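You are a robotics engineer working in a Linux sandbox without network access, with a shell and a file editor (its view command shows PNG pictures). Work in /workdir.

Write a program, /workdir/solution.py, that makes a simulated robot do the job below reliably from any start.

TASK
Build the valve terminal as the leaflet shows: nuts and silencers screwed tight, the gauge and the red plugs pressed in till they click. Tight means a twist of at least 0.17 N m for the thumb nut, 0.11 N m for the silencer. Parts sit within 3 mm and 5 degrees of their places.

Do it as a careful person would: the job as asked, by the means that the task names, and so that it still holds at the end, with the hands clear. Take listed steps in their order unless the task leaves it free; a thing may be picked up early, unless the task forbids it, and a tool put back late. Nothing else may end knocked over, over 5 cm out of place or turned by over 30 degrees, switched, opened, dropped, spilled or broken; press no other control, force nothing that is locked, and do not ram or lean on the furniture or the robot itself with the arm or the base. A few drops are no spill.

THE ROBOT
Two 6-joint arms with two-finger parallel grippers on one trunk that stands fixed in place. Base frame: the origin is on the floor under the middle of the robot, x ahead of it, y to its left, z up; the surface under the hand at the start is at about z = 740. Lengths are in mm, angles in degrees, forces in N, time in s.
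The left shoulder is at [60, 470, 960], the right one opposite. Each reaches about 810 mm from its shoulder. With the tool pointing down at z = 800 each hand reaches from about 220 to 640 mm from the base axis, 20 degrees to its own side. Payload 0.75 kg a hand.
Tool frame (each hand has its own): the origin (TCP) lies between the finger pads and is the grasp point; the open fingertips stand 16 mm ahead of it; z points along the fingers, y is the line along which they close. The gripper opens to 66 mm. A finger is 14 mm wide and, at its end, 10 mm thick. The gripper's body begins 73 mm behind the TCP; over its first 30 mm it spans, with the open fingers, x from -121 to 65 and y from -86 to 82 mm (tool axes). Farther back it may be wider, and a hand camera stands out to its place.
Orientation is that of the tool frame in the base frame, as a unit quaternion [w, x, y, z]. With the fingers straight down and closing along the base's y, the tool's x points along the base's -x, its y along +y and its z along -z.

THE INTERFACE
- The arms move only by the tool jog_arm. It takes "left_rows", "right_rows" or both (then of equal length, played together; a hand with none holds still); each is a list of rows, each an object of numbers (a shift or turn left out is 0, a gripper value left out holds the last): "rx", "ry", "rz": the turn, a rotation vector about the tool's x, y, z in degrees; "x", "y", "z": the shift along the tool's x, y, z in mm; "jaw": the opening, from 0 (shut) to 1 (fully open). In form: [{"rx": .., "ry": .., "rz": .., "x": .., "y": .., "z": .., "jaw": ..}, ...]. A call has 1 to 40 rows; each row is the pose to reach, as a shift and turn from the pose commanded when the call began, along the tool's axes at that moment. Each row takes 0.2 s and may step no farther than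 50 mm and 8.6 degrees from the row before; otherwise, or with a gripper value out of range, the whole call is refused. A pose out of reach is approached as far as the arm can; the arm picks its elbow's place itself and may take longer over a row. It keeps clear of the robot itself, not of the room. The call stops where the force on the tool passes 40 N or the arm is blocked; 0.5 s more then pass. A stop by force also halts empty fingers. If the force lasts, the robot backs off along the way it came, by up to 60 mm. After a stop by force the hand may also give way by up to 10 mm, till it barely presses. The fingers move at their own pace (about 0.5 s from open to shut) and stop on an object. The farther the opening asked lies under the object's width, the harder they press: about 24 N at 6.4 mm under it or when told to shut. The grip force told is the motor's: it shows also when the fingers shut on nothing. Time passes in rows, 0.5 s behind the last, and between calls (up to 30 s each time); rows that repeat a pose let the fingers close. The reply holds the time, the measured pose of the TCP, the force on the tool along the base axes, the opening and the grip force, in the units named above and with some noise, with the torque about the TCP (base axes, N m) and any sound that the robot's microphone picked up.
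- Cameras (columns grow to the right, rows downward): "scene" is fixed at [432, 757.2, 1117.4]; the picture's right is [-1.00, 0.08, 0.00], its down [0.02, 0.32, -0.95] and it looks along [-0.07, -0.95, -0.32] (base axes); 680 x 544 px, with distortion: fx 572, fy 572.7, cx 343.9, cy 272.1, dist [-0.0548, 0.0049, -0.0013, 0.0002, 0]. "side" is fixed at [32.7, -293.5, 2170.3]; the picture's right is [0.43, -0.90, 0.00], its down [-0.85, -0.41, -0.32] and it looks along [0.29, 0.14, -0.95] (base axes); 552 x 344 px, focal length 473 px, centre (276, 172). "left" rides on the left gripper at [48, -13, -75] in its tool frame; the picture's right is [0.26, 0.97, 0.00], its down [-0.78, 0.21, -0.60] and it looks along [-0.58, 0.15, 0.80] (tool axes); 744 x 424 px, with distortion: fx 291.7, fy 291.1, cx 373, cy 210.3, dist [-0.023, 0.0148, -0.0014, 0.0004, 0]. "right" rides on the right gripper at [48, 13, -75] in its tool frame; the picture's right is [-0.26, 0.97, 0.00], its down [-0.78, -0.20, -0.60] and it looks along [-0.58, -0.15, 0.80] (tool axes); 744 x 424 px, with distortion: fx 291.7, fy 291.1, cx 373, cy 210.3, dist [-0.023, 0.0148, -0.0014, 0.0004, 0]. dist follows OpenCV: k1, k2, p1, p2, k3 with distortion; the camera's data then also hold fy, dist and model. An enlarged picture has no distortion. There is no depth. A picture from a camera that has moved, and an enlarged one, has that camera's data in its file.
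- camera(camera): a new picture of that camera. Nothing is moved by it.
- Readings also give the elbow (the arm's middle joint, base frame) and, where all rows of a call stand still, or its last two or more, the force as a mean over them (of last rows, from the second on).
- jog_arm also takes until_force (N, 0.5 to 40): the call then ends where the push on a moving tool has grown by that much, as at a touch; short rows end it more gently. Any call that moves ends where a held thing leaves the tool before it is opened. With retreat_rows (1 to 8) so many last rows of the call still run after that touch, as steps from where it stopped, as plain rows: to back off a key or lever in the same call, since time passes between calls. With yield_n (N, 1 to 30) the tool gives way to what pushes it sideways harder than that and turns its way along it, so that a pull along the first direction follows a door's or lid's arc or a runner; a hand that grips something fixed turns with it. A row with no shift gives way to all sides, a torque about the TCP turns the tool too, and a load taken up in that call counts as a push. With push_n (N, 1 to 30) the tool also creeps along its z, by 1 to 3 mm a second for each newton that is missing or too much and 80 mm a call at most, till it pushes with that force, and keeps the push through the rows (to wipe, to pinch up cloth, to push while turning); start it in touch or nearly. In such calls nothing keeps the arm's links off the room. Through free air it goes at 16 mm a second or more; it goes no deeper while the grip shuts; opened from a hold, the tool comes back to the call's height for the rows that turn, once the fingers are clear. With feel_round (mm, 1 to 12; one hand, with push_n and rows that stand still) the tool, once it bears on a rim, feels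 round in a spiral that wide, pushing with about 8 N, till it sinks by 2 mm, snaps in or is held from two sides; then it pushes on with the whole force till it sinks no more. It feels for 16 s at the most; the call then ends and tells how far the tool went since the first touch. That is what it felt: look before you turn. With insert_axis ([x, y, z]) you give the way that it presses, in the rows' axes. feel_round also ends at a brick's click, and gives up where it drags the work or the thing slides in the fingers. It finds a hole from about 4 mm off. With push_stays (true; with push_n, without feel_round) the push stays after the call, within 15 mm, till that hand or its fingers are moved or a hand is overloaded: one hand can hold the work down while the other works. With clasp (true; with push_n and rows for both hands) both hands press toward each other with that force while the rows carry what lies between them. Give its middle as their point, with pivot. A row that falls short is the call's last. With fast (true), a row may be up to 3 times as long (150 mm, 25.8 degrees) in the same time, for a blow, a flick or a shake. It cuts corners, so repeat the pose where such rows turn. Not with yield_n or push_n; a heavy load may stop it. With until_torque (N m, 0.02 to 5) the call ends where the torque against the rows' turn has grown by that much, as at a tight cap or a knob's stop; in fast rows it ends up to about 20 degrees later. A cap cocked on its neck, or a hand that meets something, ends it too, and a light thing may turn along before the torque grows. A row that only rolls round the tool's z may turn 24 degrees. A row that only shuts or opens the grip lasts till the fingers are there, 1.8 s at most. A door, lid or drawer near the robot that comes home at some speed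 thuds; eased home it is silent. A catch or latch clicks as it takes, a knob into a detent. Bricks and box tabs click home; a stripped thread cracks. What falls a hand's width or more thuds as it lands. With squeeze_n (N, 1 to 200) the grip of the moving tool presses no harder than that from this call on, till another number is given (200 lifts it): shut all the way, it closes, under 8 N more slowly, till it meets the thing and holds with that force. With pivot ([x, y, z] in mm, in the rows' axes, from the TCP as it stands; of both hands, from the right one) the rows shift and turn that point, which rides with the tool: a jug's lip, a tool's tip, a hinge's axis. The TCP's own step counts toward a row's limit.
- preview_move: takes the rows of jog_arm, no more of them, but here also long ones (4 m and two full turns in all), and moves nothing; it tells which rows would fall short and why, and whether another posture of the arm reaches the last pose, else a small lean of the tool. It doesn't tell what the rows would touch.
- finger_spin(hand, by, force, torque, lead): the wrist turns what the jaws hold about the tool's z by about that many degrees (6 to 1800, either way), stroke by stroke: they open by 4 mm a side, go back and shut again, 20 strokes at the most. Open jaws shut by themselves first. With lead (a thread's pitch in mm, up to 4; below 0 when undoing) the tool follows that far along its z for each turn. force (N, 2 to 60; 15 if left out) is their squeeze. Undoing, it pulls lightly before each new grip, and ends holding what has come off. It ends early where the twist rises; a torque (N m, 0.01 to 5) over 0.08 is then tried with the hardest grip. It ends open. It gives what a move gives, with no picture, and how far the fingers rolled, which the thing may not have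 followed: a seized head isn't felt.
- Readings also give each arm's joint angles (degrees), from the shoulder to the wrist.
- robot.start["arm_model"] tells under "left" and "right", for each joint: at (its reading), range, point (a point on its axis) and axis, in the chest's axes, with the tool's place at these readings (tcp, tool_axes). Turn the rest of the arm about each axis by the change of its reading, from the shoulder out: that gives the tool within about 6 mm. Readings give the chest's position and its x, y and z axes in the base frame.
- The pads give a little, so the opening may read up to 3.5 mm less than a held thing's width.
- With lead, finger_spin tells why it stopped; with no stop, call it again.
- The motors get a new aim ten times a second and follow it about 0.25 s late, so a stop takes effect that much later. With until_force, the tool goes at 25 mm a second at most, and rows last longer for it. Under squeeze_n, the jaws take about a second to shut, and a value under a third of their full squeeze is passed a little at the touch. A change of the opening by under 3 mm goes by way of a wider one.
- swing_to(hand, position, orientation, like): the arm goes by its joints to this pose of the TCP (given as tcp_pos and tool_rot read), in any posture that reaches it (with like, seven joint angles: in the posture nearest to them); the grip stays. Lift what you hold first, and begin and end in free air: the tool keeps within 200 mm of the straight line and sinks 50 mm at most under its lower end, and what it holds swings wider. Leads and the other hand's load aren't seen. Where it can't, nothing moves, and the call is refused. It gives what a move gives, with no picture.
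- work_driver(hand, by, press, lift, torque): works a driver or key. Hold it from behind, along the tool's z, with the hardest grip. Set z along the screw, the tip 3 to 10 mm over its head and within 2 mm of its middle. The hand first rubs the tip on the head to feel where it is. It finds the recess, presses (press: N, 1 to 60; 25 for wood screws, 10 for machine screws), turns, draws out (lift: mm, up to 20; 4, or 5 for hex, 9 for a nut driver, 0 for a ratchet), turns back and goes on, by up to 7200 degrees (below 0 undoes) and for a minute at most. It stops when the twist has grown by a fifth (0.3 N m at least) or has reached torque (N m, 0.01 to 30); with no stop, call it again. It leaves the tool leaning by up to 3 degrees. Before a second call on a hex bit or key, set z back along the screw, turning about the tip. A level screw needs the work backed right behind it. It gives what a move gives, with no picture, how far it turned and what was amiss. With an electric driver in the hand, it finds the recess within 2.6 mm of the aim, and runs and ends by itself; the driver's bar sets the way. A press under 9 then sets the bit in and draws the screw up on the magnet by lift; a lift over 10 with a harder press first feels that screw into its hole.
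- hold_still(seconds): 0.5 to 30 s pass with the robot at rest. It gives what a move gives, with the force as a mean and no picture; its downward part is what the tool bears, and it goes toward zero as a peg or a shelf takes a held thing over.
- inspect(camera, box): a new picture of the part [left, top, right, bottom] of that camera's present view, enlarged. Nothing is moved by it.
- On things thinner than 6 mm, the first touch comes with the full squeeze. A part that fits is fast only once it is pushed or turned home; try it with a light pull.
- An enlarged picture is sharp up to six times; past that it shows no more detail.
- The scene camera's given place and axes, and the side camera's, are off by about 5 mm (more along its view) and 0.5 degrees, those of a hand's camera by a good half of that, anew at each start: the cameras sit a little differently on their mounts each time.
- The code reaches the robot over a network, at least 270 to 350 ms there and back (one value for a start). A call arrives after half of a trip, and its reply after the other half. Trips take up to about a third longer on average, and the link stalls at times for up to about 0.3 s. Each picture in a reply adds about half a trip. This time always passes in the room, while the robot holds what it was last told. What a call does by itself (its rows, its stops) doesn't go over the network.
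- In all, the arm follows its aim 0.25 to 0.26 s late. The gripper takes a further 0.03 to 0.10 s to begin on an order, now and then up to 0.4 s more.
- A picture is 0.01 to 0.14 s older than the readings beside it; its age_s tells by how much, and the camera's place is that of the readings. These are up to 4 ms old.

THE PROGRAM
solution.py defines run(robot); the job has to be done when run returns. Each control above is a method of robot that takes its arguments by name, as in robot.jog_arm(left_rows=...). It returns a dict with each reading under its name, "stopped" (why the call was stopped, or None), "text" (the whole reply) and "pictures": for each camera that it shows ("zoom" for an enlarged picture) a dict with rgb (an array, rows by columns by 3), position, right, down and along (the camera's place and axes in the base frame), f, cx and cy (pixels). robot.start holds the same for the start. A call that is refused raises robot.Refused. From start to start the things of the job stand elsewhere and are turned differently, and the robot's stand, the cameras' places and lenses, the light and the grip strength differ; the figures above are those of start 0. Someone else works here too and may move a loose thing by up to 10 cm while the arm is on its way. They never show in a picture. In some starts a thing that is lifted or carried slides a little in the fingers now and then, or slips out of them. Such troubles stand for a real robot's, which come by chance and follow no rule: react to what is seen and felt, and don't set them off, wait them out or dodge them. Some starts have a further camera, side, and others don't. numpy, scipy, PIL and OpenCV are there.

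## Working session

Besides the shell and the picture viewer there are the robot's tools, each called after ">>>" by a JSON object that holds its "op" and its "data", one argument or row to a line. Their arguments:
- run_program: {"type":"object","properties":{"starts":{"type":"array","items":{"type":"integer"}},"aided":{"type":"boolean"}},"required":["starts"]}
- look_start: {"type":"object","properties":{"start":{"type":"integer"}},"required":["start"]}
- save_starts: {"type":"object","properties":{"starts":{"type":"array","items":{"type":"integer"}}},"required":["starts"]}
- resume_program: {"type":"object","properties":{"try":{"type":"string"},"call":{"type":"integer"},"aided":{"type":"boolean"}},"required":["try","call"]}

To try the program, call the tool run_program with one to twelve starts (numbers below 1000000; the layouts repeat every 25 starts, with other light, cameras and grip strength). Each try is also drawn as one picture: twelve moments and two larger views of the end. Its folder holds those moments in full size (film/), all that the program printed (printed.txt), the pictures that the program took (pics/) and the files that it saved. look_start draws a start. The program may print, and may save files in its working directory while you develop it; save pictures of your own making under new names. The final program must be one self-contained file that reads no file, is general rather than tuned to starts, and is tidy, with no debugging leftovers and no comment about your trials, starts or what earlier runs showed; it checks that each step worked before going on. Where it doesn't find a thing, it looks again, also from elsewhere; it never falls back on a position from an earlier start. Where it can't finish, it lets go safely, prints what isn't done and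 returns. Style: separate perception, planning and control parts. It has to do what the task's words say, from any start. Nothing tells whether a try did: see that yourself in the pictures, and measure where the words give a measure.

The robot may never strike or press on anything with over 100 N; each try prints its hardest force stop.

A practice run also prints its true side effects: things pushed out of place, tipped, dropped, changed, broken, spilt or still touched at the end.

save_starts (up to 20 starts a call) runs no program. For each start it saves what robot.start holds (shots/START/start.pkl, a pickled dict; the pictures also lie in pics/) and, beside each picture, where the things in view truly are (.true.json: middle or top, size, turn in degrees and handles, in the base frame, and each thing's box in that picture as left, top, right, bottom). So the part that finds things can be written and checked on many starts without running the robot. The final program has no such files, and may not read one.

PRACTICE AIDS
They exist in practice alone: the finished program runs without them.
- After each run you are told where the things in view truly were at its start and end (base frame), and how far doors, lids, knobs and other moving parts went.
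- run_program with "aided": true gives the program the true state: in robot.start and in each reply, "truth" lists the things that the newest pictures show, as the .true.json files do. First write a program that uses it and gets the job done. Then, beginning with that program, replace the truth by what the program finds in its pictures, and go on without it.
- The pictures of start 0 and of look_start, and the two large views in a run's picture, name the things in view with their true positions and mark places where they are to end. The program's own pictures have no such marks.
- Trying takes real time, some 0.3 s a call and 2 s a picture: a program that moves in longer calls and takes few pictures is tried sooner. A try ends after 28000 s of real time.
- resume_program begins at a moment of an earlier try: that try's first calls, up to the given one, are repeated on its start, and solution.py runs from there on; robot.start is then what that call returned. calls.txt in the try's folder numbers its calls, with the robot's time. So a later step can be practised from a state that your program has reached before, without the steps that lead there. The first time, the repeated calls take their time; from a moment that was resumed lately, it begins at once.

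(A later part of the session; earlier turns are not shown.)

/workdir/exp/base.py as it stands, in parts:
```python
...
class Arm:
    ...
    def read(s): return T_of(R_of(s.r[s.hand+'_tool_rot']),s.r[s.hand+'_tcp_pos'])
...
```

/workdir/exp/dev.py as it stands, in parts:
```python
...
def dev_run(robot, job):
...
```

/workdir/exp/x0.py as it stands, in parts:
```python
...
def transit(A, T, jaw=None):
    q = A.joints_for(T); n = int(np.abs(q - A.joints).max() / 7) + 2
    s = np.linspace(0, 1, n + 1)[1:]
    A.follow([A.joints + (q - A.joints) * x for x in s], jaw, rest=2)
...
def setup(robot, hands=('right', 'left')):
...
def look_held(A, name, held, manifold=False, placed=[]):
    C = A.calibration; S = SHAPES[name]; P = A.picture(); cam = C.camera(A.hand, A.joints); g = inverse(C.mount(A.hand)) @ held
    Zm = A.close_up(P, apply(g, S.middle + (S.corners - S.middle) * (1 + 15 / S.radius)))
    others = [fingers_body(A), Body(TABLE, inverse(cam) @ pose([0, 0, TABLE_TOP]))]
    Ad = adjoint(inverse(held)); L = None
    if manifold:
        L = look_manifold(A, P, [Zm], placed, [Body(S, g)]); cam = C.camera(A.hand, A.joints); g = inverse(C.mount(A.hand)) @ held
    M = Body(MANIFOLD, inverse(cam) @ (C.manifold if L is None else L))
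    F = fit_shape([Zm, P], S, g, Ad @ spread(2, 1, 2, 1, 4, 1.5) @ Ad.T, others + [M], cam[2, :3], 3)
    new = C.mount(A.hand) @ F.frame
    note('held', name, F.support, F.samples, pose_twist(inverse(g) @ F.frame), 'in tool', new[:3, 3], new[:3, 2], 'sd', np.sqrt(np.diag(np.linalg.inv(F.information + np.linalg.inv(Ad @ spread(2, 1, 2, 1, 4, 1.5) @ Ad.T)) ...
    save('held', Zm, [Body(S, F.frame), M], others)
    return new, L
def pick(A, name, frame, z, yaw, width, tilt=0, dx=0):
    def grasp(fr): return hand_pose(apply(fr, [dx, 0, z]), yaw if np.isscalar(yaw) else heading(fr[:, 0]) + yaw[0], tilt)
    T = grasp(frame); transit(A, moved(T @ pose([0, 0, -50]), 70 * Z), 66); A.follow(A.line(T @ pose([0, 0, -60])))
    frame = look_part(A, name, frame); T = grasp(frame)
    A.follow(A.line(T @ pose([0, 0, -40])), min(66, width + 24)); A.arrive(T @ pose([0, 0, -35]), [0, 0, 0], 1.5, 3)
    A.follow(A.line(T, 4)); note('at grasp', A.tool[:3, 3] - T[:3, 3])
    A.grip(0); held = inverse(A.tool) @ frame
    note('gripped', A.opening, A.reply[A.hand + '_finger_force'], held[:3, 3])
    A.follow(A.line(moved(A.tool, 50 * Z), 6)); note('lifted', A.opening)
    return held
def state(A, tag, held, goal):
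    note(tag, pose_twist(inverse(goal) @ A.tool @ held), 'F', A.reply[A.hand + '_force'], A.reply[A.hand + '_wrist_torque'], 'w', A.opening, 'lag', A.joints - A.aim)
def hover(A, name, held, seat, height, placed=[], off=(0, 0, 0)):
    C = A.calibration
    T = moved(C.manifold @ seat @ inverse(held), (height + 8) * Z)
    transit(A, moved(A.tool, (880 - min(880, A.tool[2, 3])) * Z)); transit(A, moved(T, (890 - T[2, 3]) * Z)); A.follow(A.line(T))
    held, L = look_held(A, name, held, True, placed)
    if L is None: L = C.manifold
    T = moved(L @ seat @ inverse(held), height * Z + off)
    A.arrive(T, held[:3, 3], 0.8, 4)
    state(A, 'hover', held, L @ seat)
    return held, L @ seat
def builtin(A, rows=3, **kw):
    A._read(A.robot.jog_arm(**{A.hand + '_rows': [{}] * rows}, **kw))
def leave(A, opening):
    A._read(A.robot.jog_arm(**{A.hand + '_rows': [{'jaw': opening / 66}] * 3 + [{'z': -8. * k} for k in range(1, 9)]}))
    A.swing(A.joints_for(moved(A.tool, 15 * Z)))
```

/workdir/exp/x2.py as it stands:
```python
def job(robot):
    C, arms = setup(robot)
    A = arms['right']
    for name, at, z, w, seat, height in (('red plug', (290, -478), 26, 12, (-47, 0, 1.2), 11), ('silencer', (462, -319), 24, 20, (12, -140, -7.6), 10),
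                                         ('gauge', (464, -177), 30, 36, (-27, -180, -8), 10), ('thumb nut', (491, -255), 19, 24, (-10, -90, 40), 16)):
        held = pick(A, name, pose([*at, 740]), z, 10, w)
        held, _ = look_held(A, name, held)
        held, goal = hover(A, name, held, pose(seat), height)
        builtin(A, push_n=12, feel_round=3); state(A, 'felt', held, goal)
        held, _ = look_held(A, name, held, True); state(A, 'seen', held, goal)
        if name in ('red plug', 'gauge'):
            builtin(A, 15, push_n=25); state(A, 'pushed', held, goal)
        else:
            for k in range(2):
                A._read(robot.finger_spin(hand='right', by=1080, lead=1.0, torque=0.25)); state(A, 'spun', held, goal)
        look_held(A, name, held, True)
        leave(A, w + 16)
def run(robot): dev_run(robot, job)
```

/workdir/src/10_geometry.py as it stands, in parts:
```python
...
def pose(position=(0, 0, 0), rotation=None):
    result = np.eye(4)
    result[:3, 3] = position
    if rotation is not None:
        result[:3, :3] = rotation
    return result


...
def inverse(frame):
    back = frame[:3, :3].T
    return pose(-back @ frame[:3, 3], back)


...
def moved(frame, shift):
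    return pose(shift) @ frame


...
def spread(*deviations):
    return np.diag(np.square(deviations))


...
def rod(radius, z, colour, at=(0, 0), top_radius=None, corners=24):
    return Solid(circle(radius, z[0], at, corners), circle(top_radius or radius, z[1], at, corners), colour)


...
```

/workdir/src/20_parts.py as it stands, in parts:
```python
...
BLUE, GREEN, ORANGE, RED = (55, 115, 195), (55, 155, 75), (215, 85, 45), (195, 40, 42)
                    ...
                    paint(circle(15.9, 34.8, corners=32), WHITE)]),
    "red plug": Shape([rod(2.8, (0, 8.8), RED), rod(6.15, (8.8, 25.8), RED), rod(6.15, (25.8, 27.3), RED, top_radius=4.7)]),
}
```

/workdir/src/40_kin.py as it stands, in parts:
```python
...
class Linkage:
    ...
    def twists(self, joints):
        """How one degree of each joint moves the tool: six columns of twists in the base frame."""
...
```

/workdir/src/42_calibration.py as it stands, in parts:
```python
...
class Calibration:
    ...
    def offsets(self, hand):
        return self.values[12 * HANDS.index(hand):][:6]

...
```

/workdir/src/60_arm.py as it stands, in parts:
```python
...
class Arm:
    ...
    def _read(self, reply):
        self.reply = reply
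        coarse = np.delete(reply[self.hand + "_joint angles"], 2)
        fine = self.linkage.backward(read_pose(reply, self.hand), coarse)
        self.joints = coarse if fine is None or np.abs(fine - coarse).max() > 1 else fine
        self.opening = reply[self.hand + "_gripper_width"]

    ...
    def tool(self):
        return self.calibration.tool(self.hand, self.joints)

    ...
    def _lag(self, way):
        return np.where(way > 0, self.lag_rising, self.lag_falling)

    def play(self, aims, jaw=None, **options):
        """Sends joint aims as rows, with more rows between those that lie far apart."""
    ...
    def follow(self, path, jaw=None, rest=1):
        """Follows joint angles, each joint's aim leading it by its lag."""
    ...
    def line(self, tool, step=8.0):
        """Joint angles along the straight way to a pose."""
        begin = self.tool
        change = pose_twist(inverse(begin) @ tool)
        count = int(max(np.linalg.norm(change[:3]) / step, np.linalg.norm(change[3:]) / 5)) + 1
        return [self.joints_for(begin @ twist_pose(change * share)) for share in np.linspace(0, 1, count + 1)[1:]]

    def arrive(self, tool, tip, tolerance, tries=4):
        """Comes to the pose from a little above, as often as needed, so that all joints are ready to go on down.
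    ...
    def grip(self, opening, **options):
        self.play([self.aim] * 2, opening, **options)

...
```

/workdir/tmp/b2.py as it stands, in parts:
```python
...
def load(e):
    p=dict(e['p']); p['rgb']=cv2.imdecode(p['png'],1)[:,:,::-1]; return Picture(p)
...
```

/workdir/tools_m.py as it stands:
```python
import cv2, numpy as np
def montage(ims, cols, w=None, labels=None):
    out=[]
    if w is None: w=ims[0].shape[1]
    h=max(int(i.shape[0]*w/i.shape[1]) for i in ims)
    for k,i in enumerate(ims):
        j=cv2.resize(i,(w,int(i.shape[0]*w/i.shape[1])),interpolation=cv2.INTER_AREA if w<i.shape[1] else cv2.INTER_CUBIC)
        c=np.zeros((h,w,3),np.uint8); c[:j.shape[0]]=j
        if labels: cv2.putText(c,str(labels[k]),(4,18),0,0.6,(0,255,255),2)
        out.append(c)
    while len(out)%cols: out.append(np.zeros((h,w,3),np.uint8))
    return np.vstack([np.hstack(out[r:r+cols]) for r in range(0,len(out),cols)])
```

View /workdir/tmp/a.png

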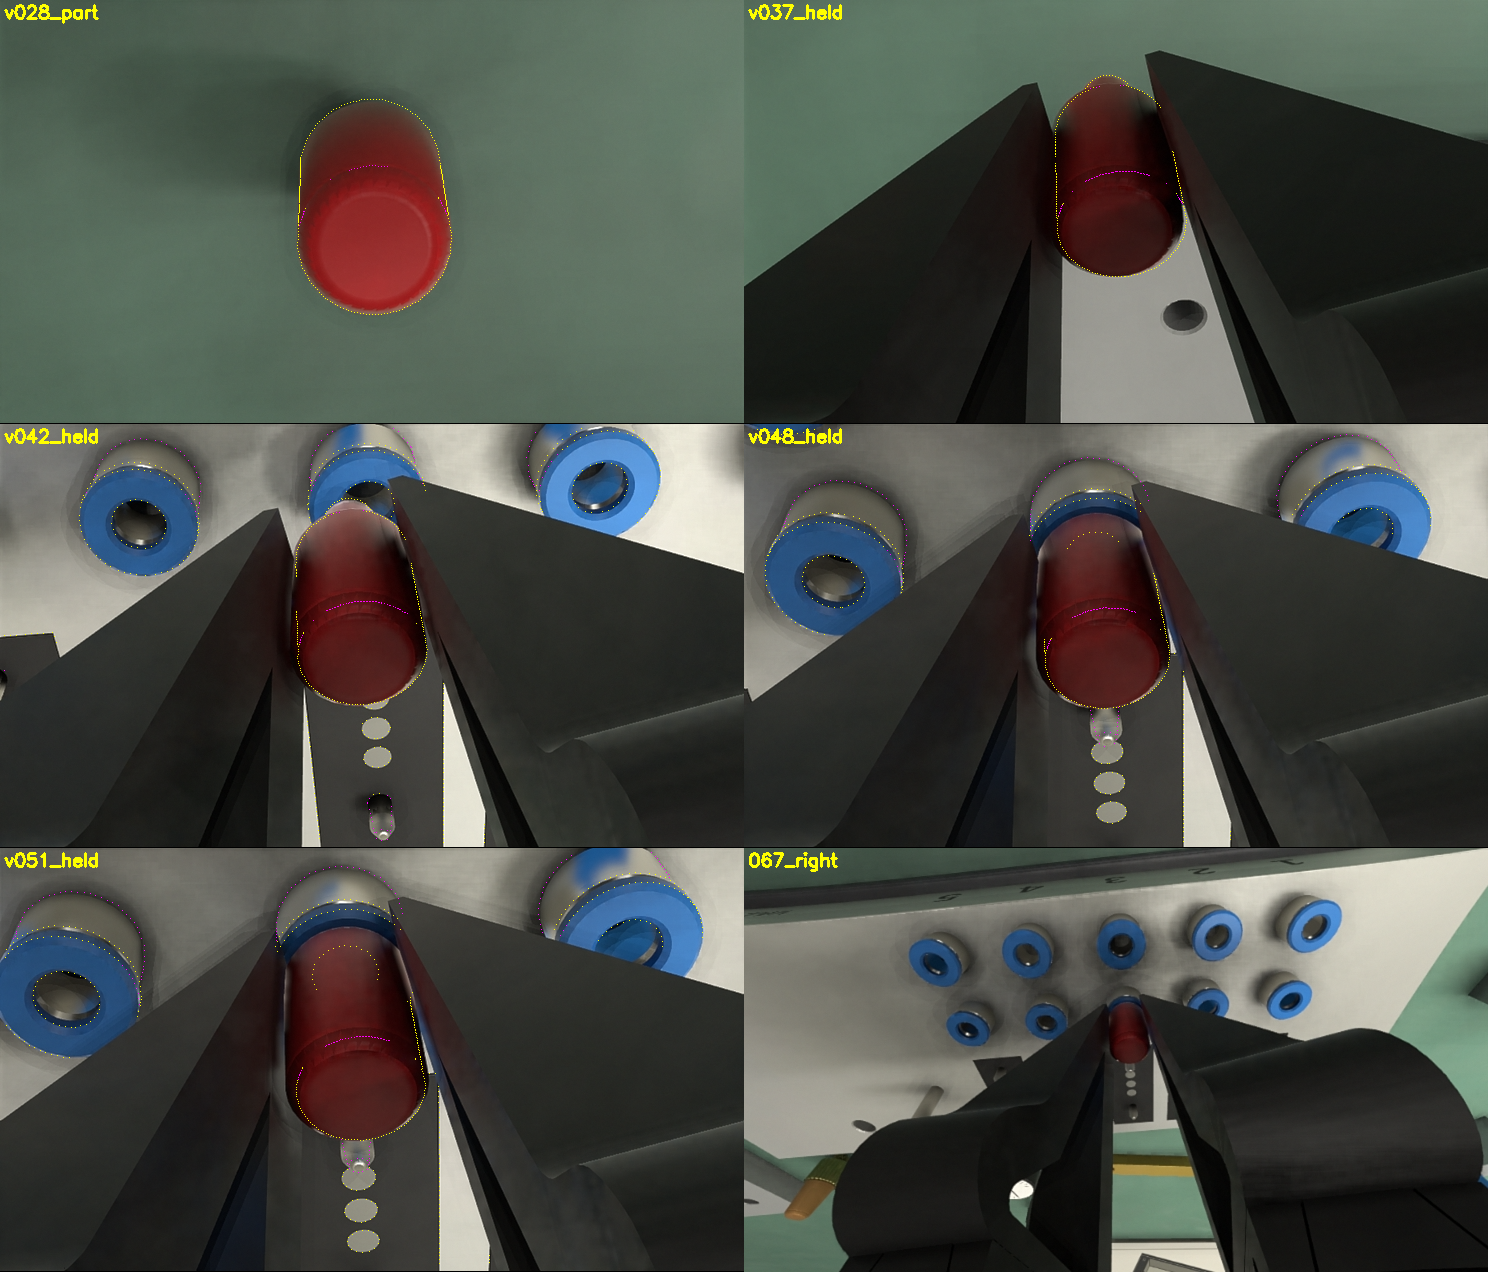

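```bash
cd /workdir && cat > tmp/show.py <<'EOF'
import sys,pickle,numpy as np
L=pickle.load(open(f'runs/{sys.argv[1]}/log.pkl','rb')); h=sys.argv[4] if len(sys.argv)>4 else 'right'
for n in range(int(sys.argv[2]),min(len(L),int(sys.argv[3])+1)):
    name,kw,r=L[n]
    if isinstance(r,str): print(n,name,r); continue
    if name in('camera','inspect'): continue
    rows=kw.get(h+'_rows',[])
    print(n,name,len(rows),{k:round(v,1) for k,v in (rows[-1] if rows else {}).items()},{k:v for k,v in kw.items() if 'rows' not in k and name!='swing_to'},'\n    ',r['time'],r[h+'_tcp_pos'],'F',r[h+'_force'],r[h+'_wrist_torque'],'w',r[h+'_gripper_width'],r[h+'_joint angles'],[k for k in r if not k.startswith(('left','right','chest','time','text','stopped','pictures','truth'))])
EOF
./py tmp/show.py 009_start0 45 54; python3 - <<'EOF'
import json,glob
S={}
for f in glob.glob('/workdir/shots/*/pics/*.true.json'):
    for t in json.load(open(f))['things']:
        if t['tilt']==0: S.setdefault(t['name'],set()).add((tuple(t['size']),tuple(t['foot_top_z'])))
for k in S:
    if any(w in k for w in('valve','blank','bar','nut','silen','gauge','leaf')): print(k,S[k])
EOF
```

```text
45 jog_arm 6 {'x': -1.1, 'y': -0.5, 'z': 1.4, 'rx': 0.1, 'ry': -0.1, 'rz': 0.0} {} 
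     110.9 [323.4, -88.9, 820.0] F [2.6, 3.0, 5.3] [-0.32, 0.13, 0.07] w 11.2 [55.9, 30.8, 0.0, 93.2, -1.5, 53.2, 48.4] []
46 jog_arm 3 {} {'push_n': 12, 'feel_round': 3} 
     114.0 [325.4, -89.2, 805.3] F [-1.6, -1.8, -1.0] [0.25, -0.15, 0.08] w 11.2 [55.7, 32.5, 0.0, 93.6, -1.7, 51.0, 48.5] ['the right tool went since the first touch', 'heard']
49 jog_arm 15 {} {'push_n': 25} 
     120.7 [327.8, -88.6, 802.7] F [-12.7, -17.3, 28.5] [-0.53, 0.22, 0.06] w 11.2 [55.5, 32.8, 0.0, 93.5, -1.8, 50.3, 48.4] []
52 jog_arm 11 {'z': -64.0} {} 
     127.3 [322.5, -94.4, 833.0] F [-0.5, -2.1, -8.0] [0.23, -0.24, 0.04] w 28.0 [55.6, 29.4, 0.0, 92.7, -1.6, 56.5, 48.4] ['heard']
53 swing_to 0 {} {} 
     128.4 [319.3, -99.6, 834.3] F [-4.2, -7.2, -3.2] [0.25, -0.21, 0.01] w 28.0 [55.7, 29.4, 0.0, 92.5, -1.6, 58.6, 48.5] []
54 jog_arm 10 {'x': -108.7, 'y': -242.7, 'z': -50.9, 'rx': -1.1, 'ry': -0.0, 'rz': -1.1} {} 
     130.3 [353.1, -134.6, 844.6] F [-0.5, 1.1, 0.6] [0.01, 0.23, 0.02] w 65.3 [48.0, 27.1, 0.0, 94.1, 2.2, 59.0, 34.9] ['stops so far']
solenoid valve {((22.0, 54.0, 46.0), (740.0, 786.0))}
blanking block {((22.0, 54.0, 34.0), (740.0, 774.0))}
clamp bar {((204.0, 16.0, 10.0), (740.0, 750.0))}
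thumb nut {((25.0, 25.0, 19.0), (740.0, 759.0))}
silencer {((20.0, 20.0, 45.0), (740.0, 785.0))}
blanking plug {((12.0, 12.0, 27.0), (740.0, 767.0))}
pressure gauge {((36.0, 36.0, 35.0), (740.0, 775.0))}
leaflet {((420.0, 193.0, 265.0), (740.0, 1005.0))}
```

View /workdir/runs/009_start0/film.png

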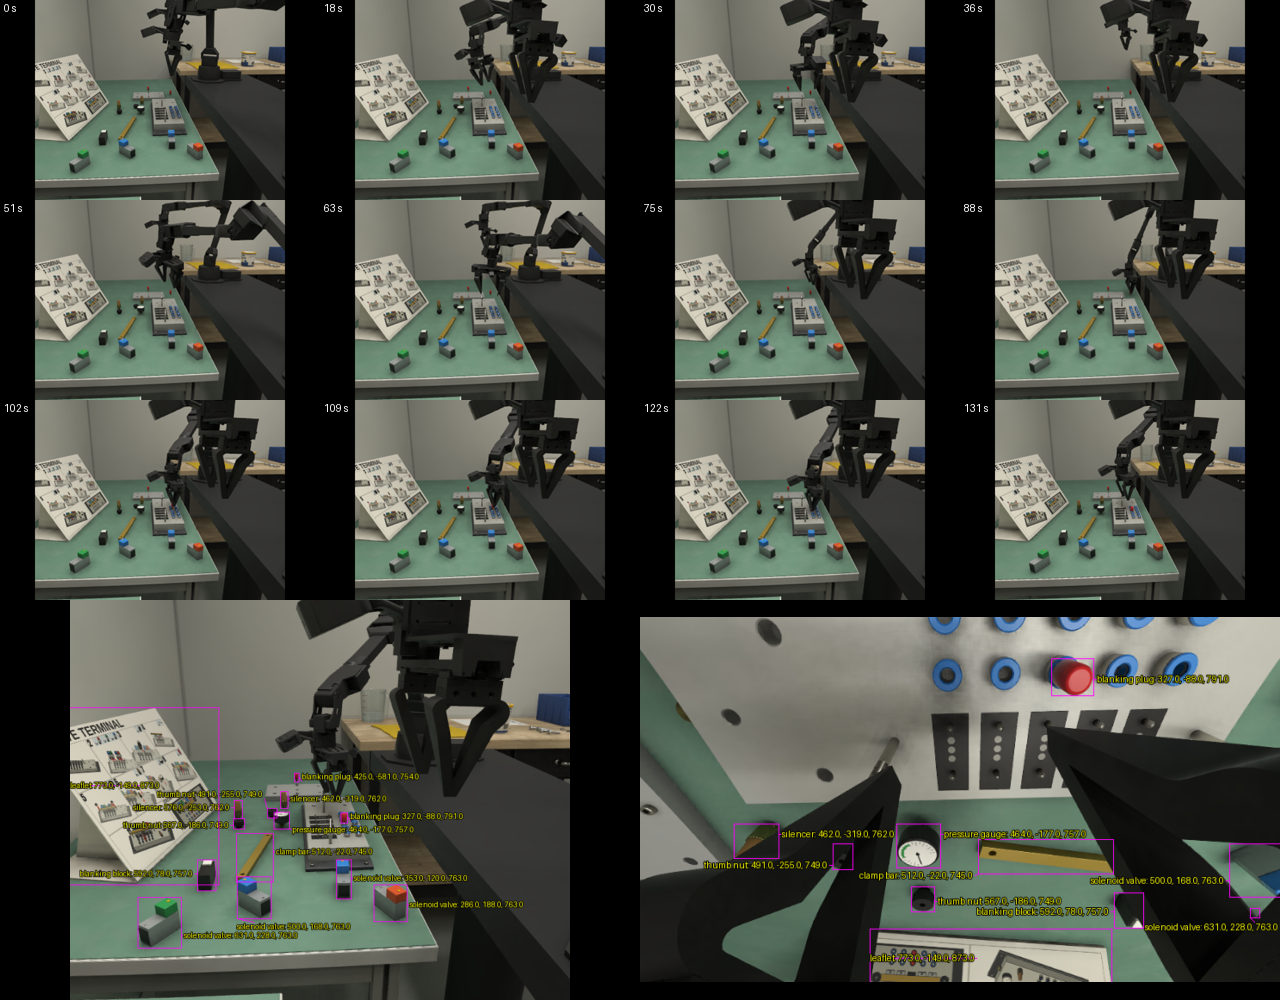

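```bash
cd /workdir && python3 - <<'EOF'
p='exp/x0.py'
s=open(p).read()
s=s.replace("    T = grasp(frame); transit(A, moved(T @ pose([0, 0, -50]), 70 * Z), 66)","    rise(A); T = grasp(frame); transit(A, moved(T @ pose([0, 0, -50]), 70 * Z), 66)")
s=s.replace("transit(A, moved(A.tool, (880 - min(880, A.tool[2, 3])) * Z)); ","rise(A); ")
s=s.replace("def pick(","def rise(A):\n    if A.tool[2, 3] < 885: A.follow(A.line(moved(A.tool, (890 - A.tool[2, 3]) * Z), 15))\ndef pick(")
s=s.replace("spread(2, 1, 2, 1, 4, 1.5)","spread(1.5, .7, .5, .7, 1.5, 1.5)")
s=s.replace("{'jaw': opening / 66}] * 3","{'jaw': opening / 66}] * 5")
open(p,'w').write(s)
p='exp/x2.py'
s=open(p).read()
s=s.replace("('red plug', (290, -478), 26, 12, (-47, 0, 1.2), 11), ","").replace("(-10, -90, 40), 16))","(-10, -90, 40), 16), ('red plug', (290, -478), 28, 12, (-47, 0, 1.2), 11))")
s=s.replace("builtin(A, 15, push_n=25); state(A, 'pushed', held, goal)","pass")
open(p,'w').write(s)
p='src/20_parts.py'
s=open(p).read()
s=s.replace("rod(6.15, (8.8, 25.8), RED), rod(6.15, (25.8, 27.3), RED, top_radius=4.7)","rod(6, (8.8, 25.6), RED), rod(6, (25.6, 27), RED, top_radius=4.7)")
open(p,'w').write(s)
EOF
./mk exp/x0.py exp/x2.py
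```

```text
(no output)
```

>>> {"op": "run_program", "data": {
  "starts": [0],
  "aided": true
}}

```text
start 0: the program ran to its end; ended at 504 s after 133 calls; force stops 0; side effects: none; picture: runs/010_start0/film.png
truly, at the start (base frame, mm): solenoid valve middle [500.0, 168.0, 763.0], turned -135.0 degrees; solenoid valve middle [631.0, 228.0, 763.0], turned 145.0 degrees; blanking block middle [592.0, 78.0, 757.0], turned -179.0 degrees; solenoid valve middle [353.0, 120.0, 763.0], turned 177.0 degrees; solenoid valve middle [286.0, 188.0, 763.0], turned 26.0 degrees; clamp bar middle [512.0, -22.0, 745.0], turned -102.0 degrees; thumb nut middle [567.0, -186.0, 749.0], turned -127.0 degrees; silencer middle [462.0, -319.0, 762.0], turned -109.0 degrees; blanking plug middle [425.0, -581.0, 754.0], turned -32.0 degrees; thumb nut middle [491.0, -255.0, 749.0], turned -67.0 degrees; silencer middle [576.0, -253.0, 762.0], turned -167.0 degrees; blanking plug middle [290.0, -478.0, 754.0], turned -148.0 degrees; pressure gauge middle [464.0, -177.0, 757.0], turned 143.0 degrees
truly, at the end (base frame, mm): solenoid valve middle [500.0, 168.0, 763.0], turned -135.0 degrees; solenoid valve middle [631.0, 228.0, 763.0], turned 145.0 degrees; blanking block middle [592.0, 78.0, 757.0], turned -179.0 degrees; solenoid valve middle [353.0, 120.0, 763.0], turned 177.0 degrees; solenoid valve middle [286.0, 188.0, 763.0], turned 26.0 degrees; clamp bar middle [512.0, -22.0, 745.0], turned -102.0 degrees; thumb nut middle [567.0, -186.0, 749.0], turned -127.0 degrees; silencer middle [386.0, -228.0, 795.0], turned 58.0 degrees; blanking plug middle [425.0, -581.0, 754.0], turned -32.0 degrees; thumb nut middle [364.0, -178.0, 831.0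], turned 51.0 degrees; silencer middle [576.0, -253.0, 762.0], turned -167.0 degrees; blanking plug middle [327.0, -88.0, 791.0], turned -148.0 degrees; pressure gauge middle [347.0, -268.0, 785.0], turned 143.0 degrees; light sensor middle [554.0, 452.0, 770.0], turned -90.0 degrees; reflector middle [609.0, 452.0, 773.0], turned -90.0 degrees; side guide middle [637.0, 526.0, 749.0], turned 0.0 degrees
```

```bash
cd /workdir && tail -n +20 runs/010_start0/notes.txt | grep -v "arrive\|manifold r"; ls runs/010_start0
```

```text
[28 74] part silencer 0.75 714 [ 0.81  1.06  0.33  0.02  0.   -0.07]
[32 84] at grasp [-0.48  0.88  0.53]
[33 86] gripped 18.4 23.5 [ 0.07 -1.51 23.93]
[34 89] lifted 18.4
[36 89] held silencer 0.65 765 [-0.26  1.51 -0.05 -0.08  0.1  -0.17] in tool [ 0.07  0.03 23.99] [-0.  0. -1.] sd [0.22 0.19 0.34 0.32 0.56 1.46]
[41 98] held silencer 0.7 761 [-0.13 -0.27 -0.12  0.08 -0.2  -0.1 ] in tool [ 0.25 -0.22 24.11] [ 0.  0. -1.] sd [0.24 0.18 0.33 0.32 0.58 1.46]
[42 102] hover [ 0.58  0.21  8.91 -0.   -0.12  0.08] F [2.9, 1.3, 4.3] [-0.24, 0.21, 0.09] w 18.4 lag [-0.27  0.36 -0.06 -0.25 -0.06 -0.32]
[43 120] TEXT jog_arm the right tool went since the first touch: [0.1, 0.0, -1.0]
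[43 120] felt [ 1.62 -0.1   2.79  0.3  -0.78 -1.17] F [-9.7, -12.4, 16.1] [0.14, -0.25, -0.01] w 18.4 lag [-0.3   0.85  0.63 -0.47 -1.95  1.05]
[45 120] held silencer 0.68 776 [-0.05 -0.09  0.37 -0.41  1.26 -0.01] in tool [ 0.31 -0.29 23.74] [-0.02  0.   -1.  ] sd [0.27 0.19 0.32 0.34 0.66 1.45]
[45 120] seen [ 1.06  0.2   3.28 -0.01  0.59 -1.08] F [-9.7, -12.4, 16.1] [0.14, -0.25, -0.01] w 18.4 lag [-0.3   0.79  0.68 -0.27 -1.92  0.88]
[46 197] TEXT finger_spin fingers rolled: 121.0 | strokes: 4 | stopped: the grip shut on nothing
[46 197] spun [  5.82   2.86  -1.29  -1.03   3.04 -93.92] F [9.5, 5.7, 2.3] [-0.3, 0.25, -0.2] w 32.9 lag [-1.25  3.37 -2.92  1.64  1.5  91.49]
[47 199] TEXT finger_spin fingers rolled: 0.0 | strokes: 0 | stopped: the jaws are shut, and hold nothing
[47 199] spun [  5.72   2.86  -1.29  -1.03   3.04 -93.92] F [7.7, 4.6, 2.8] [-0.19, 0.14, -0.16] w 32.8 lag [-1.25  3.36 -2.9   1.64  1.49 91.5 ]
[49 199] held silencer 0.14 712 [-1.33 -1.47 -0.04 -0.08  0.05  0.01] in tool [ 1.88 -1.51 23.74] [-0.02  0.   -1.  ] sd [0.8  0.31 0.47 0.69 1.44 1.49]
[56 216] part gauge 0.89 580 [ 0.73  1.94  1.53  0.03 -0.13 -0.2 ]
[59 224] at grasp [-1.23  0.67  1.75]
[60 226] gripped 34.7 23.8 [-1.81 -0.4  30.44]
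[61 229] lifted 34.7
[63 229] held gauge 0.86 653 [-1.26 -0.16 -1.47 -0.12  0.07  0.14] in tool [-0.54 -0.34 31.92] [ 0.  0. -1.] sd [0.24 0.17 0.16 0.31 0.3  1.2 ]
[68 238] held gauge 0.85 652 [ 0.27  0.1  -0.33  0.07 -0.26 -0.05] in tool [-0.83 -0.28 32.25] [ 0.01  0.   -1.  ] sd [0.22 0.17 0.16 0.32 0.29 1.19]
[70 245] hover [ 0.18  0.39  9.03  0.13  0.01 -0.02] F [2.3, 1.2, 5.6] [-0.09, 0.1, 0.05] w 34.7 lag [-0.19  0.02  0.1  -0.06  0.   -0.27]
[71 247] TEXT jog_arm the right tool went since the first touch: [0.1, -0.3, -1.0] | heard: snap | stopped in row 3 (right hand): it sank and bears again, or is held from two sides; the commanded pose is now the measured one
[71 247] felt [ 0.14  0.19 -0.69 -0.09 -0.   -0.24] F [-5.2, -3.9, -3.1] [0.16, -0.51, -0.01] w 34.7 lag [-0.09  1.49  0.3  -0.31 -1.56  0.23]
[73 247] held gauge 0.89 652 [-0.16 -0.    0.39 -0.1   0.06 -0.08] in tool [-0.67 -0.26 31.86] [ 0.01  0.   -1.  ] sd [0.25 0.18 0.16 0.32 0.32 1.19]
[73 247] seen [-0.07 -0.06 -0.44 -0.2   0.06 -0.28] F [-5.2, -3.9, -3.1] [0.16, -0.51, -0.01] w 34.7 lag [-0.12  1.46  0.36 -0.31 -1.6   0.2 ]
[75 247] held gauge 0.89 651 [-0.06 -0.01  0.18 -0.02  0.03 -0.01] in tool [-0.61 -0.25 31.68] [ 0.  0. -1.] sd [0.26 0.18 0.16 0.32 0.33 1.19]
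[82 264] part thumb nut 0.92 351 [-0.74  1.44  1.2   0.07  0.03  0.3 ]
[85 272] at grasp [-1.24  1.81 -1.95]
[86 273] gripped 23.1 24.2 [-0.76 -1.67 16.55]
[87 276] lifted 23.1
[89 276] held thumb nut 0.85 304 [ 0.45  1.63 -0.89  0.28 -1.12  0.08] in tool [-1.47 -0.13 17.45] [ 0.02 -0.   -1.  ] sd [0.32 0.15 0.3  0.54 0.7  1.38]
[94 284] held thumb nut 0.95 305 [ 1.   -0.01 -0.88 -0.09 -1.37  0.03] in tool [-2.47 -0.3  18.3 ] [ 0.04  0.   -1.  ] sd [0.22 0.14 0.25 0.5  0.59 1.36]
[95 289] hover [-0.16  0.27 14.99 -0.04 -0.14  0.12] F [3.8, 2.0, 5.1] [-0.31, 0.18, 0.03] w 23.1 lag [-0.11  0.09  0.13 -0.44 -0.07  0.31]
[96 299] TEXT jog_arm the right tool went since the first touch: [2.1, -0.9, -8.4] | stopped in row 3 (right hand): it sank and bears again, or is held from two sides; the commanded pose is now the measured one
[96 299] felt [ 1.4   0.08  5.06  1.29 -0.7   0.47] F [1.7, 1.6, 3.9] [-0.19, -0.11, -0.04] w 23.6 lag [-0.57  0.51  1.7   0.3  -3.34 -1.01]
[98 299] held thumb nut 0.94 344 [ 0.75  0.03 -0.33 -0.32 -1.17  0.1 ] in tool [-3.23 -0.39 18.6 ] [ 0.06  0.01 -1.  ] sd [0.2  0.13 0.25 0.5  0.59 1.35]
[98 299] seen [ 2.05  0.38  4.91  1.1  -1.82  0.52] F [1.7, 1.6, 3.9] [-0.19, -0.11, -0.04] w 23.6 lag [-0.6   0.48  1.72  0.46 -3.37 -1.11]
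[99 367] TEXT finger_spin fingers rolled: 244.0 | strokes: 4
[99 367] spun [  -0.66   -0.09   -8.7    -5.95    2.34 -143.16] F [0.3, 1.9, 1.5] [0.13, -0.23, 0.04] w 65.7 lag [ -1.16   2.05   2.25   1.63  -6.23 141.47]
[100 437] TEXT finger_spin fingers rolled: 3.0 | strokes: 3
[100 437] spun [  -0.37    3.    -28.68   -8.16    2.85 -143.96] F [-2.3, -0.4, 2.5] [0.03, -0.18, 0.0] w 65.6 lag [ -1.4    5.47   0.99   2.93  -7.   141.26]
[102 437] held thumb nut 0.17 358 [ 4.28  0.13  0.02  0.02 -0.42 -0.1 ] in tool [-7.46 -0.94 18.31] [ 0.07  0.01 -1.  ] sd [0.37 0.3  0.5  0.7  1.07 1.47]
[109 455] part red plug 0.95 410 [ 0.92  0.8   0.93  0.03  0.12 -0.62]
[113 465] at grasp [0.1  1.22 0.32]
[114 467] gripped 11.0 23.9 [-0.05 -1.23 28.22]
[115 470] lifted 11.0
[117 470] held red plug 0.49 371 [ 0.13  0.36 -0.06  0.34  1.15 -0.02] in tool [-0.25 -0.9  28.29] [-0.02 -0.01 -1.  ] sd [0.3  0.21 0.46 0.5  0.53 1.47]
[122 481] held red plug 0.83 393 [-0.46  0.79 -0.54 -0.18  0.23  0.14] in tool [ 0.05 -0.04 28.81] [-0.02 -0.01 -1.  ] sd [0.23 0.15 0.36 0.4  0.47 1.45]
[126 491] hover [-0.28 -0.99  9.74 -0.01  0.22  0.09] F [2.7, 2.4, 5.4] [-0.3, 0.11, 0.06] w 11.0 lag [-0.41  0.35 -0.23  0.21  0.31 -0.75]
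[127 494] TEXT jog_arm the right tool went since the first touch: [0.4, 0.0, -0.8] | heard: snap | stopped in row 3 (right hand): it sank and bears again, or is held from two sides; the commanded pose is now the measured one
[127 494] felt [ 0.35  0.31  0.02  0.13  0.12 -0.01] F [-1.3, -3.1, -1.3] [0.26, -0.22, 0.04] w 11.0 lag [-0.39  1.52 -0.16  0.17 -1.08 -0.58]
[129 494] held red plug 0.81 395 [-0.43  0.01 -0.1  -0.3   1.18  0.03] in tool [ 0.47  0.05 28.9 ] [-0.04 -0.01 -1.  ] sd [0.27 0.18 0.34 0.46 0.56 1.44]
[129 494] seen [0.06 0.33 0.22 0.   1.28 0.05] F [-1.3, -3.1, -1.3] [0.26, -0.22, 0.04] w 11.0 lag [-0.44  1.41 -0.01  0.28 -1.28 -0.73]
[131 494] held red plug 0.79 388 [-0.05 -0.08 -0.08 -0.21  0.36  0.02] in tool [ 0.54 -0.01 28.97] [-0.05 -0.   -1.  ] sd [0.27 0.18 0.35 0.46 0.58 1.45]
calls.txt
film
film.png
log.pkl
notes.txt
pics
printed.txt
solution.py
v028_part.png
v036_held.png
v041_held.png
v045_held.png
v049_held.png
v056_part.png
v063_held.png
v068_held.png
v073_held.png
v075_held.png
v082_part.png
v089_held.png
v094_held.png
v098_held.png
v102_held.png
v109_part.png
v117_held.png
v122_held.png
v129_held.png
v131_held.png
```

```bash
cd /workdir && cat > tmp/b3.py <<'EOF'
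import pickle,cv2
from tools_m import *
log=[e for e in pickle.load(open('runs/006_start0/log.pkl','rb')) if e['kind']=='pic' and e['tag'][0:2] in('g0','g9')]
ims=[cv2.imdecode(e['p']['png'],1) for e in log]
ims=[np.clip(255*(i/255.)**0.55,0,255).astype(np.uint8) for i in ims]
cv2.imwrite('tmp/a.png',montage(ims,3,600,[e['tag'] for e in log]))
EOF
./py tmp/b3.py
```

```text
(no output)
```

View /workdir/tmp/a.png

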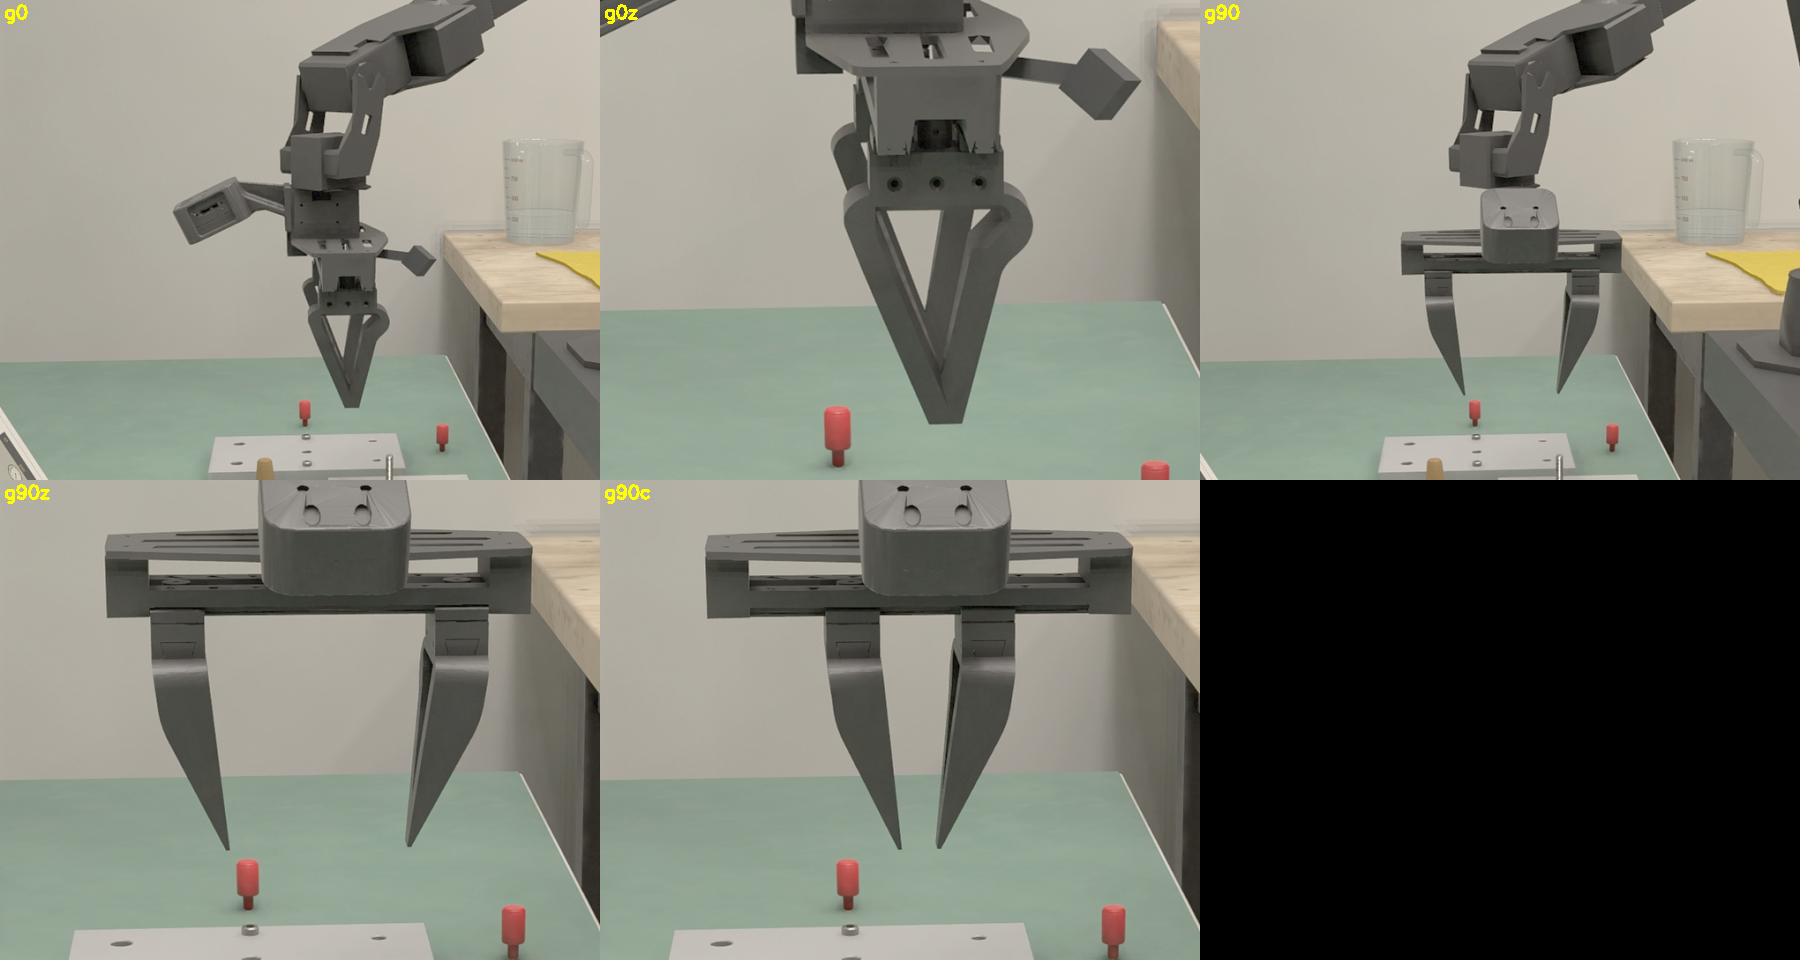

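```bash
cd /workdir && cat >> exp/x0.py <<'EOF'
STIFF = np.array([1.5, 2.7, 2.0, 0.18, 0.65, 0.18])
def push_aims(A, force):
    J = A.linkage.twists(A.joints + A.calibration.offsets(A.hand)); p = A.tool[:3, 3]
    down = -(J[:3] + np.radians(np.cross(J[3:].T, p)).T)[2] * 180 / np.pi / 1000
    return down * force / STIFF
def lower(A, T, force, step=2.5):
    path = A.line(T, step); aims = [q - A._lag(A.way) for q in path]
    extra = push_aims(A, force)
    A.play(aims + [aims[-1] + extra * s for s in (.33, .66, 1, 1)])
def relax(A): A.play([A.joints - (A.lag_rising + A.lag_falling) / 2] * 2)
def roll(A, by, step=22, jaw=None, extra=0, rest=1, **kw):
    n = int(np.ceil(abs(by) / step)); rows = [{'rz': by * (k + 1) / n} for k in range(n)]; rows += rows[-1:] * rest
    A._read(A.robot.jog_arm(**{A.hand + '_rows': rows}, **kw)); A.aim = A.aim + np.r_[0, 0, 0, 0, 0, by * A.linkage.sense[5]]
    if A.reply['stopped']: A.aim = A.joints
EOF
cat > exp/x3.py <<'EOF'
REPLAY = ('010_start0', 42)
def job(robot):
    C, arms = setup(robot)
    A = arms['right']
    name, at, z, w, seat, height = ('silencer', (462, -319), 24, 20, (12, -140, -7.6), 10)
    held = pick(A, name, pose([*at, 740]), z, 10, w)
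    held, _ = look_held(A, name, held)
    held, goal = hover(A, name, held, pose(seat), height)
    T = goal @ inverse(held)
    for off in ((2.5, 0), (-2, 0), (0, 2), (0, -2), (1.5, 1.5), (0, 0)):
        To = moved(T, [*off, 0])
        A.follow(A.line(moved(To, 14 * Z), 3)); A.arrive(moved(To, 9.5 * Z), held[:3, 3], 0.7, 3); state(A, 'hover', held, goal)
        lower(A, moved(To, 3 * Z), 2); state(A, 'lowered', held, goal)
    for k in range(9):
        roll(A, 150 if k == 0 else 300); state(A, 'rolled', held, goal)
        relax(A); A.grip(w + 8); state(A, 'opened', held, goal)
        roll(A, -300); A.grip(0); state(A, 'gripped', held, goal)
        A.play([A.joints - np.r_[0, A.lag_rising[1], 0.2, 0, 0, 0] + push_aims(A, 1.5)] * 2)
        if abs(A.reply['right_wrist_torque'][2]) > 0.3: break
    relax(A); look_held(A, name, held, True)
    leave(A, w + 16)
def run(robot): dev_run(robot, job)
EOF
./mk exp/x0.py exp/x3.py
```

```text
(no output)
```

>>> {"op": "resume_program", "data": {
  "try": "010_start0",
  "call": 42,
  "aided": true
}}

```text
start 0: the program ran to its end; ended at 296 s after 89 calls; force stops 0; side effects: none; picture: runs/011_start0/film.png
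truly, at the start (base frame, mm): solenoid valve middle [500.0, 168.0, 763.0], turned -135.0 degrees; solenoid valve middle [631.0, 228.0, 763.0], turned 145.0 degrees; blanking block middle [592.0, 78.0, 757.0], turned -179.0 degrees; solenoid valve middle [353.0, 120.0, 763.0], turned 177.0 degrees; solenoid valve middle [286.0, 188.0, 763.0], turned 26.0 degrees; clamp bar middle [512.0, -22.0, 745.0], turned -102.0 degrees; thumb nut middle [567.0, -186.0, 749.0], turned -127.0 degrees; silencer middle [462.0, -319.0, 762.0], turned -109.0 degrees; blanking plug middle [425.0, -581.0, 754.0], turned -32.0 degrees; thumb nut middle [491.0, -255.0, 749.0], turned -67.0 degrees; silencer middle [576.0, -253.0, 762.0], turned -167.0 degrees; blanking plug middle [290.0, -478.0, 754.0], turned -148.0 degrees; pressure gauge middle [464.0, -177.0, 757.0], turned 143.0 degrees
truly, at the end (base frame, mm): solenoid valve middle [500.0, 168.0, 763.0], turned -135.0 degrees; solenoid valve middle [631.0, 228.0, 763.0], turned 145.0 degrees; blanking block middle [592.0, 78.0, 757.0], turned -179.0 degrees; solenoid valve middle [353.0, 120.0, 763.0], turned 177.0 degrees; solenoid valve middle [286.0, 188.0, 763.0], turned 26.0 degrees; clamp bar middle [512.0, -22.0, 745.0], turned -102.0 degrees; thumb nut middle [567.0, -186.0, 749.0], turned -127.0 degrees; silencer middle [386.0, -228.0, 792.0], turned -111.0 degrees; blanking plug middle [425.0, -581.0, 754.0], turned -32.0 degrees; thumb nut middle [491.0, -255.0, 749.0], turned -67.0 degrees; silencer middle [576.0, -253.0, 762.0], turned -167.0 degrees; blanking plug middle [290.0, -478.0, 754.0], turned -148.0 degrees; pressure gauge middle [464.0, -177.0, 757.0], turned 143.0 degrees; light sensor middle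 [554.0, 452.0, 770.0], turned -90.0 degrees; reflector middle [609.0, 452.0, 773.0], turned -90.0 degrees; leaflet middle [773.0, -149.0, 873.0], turned -101.0 degrees
```

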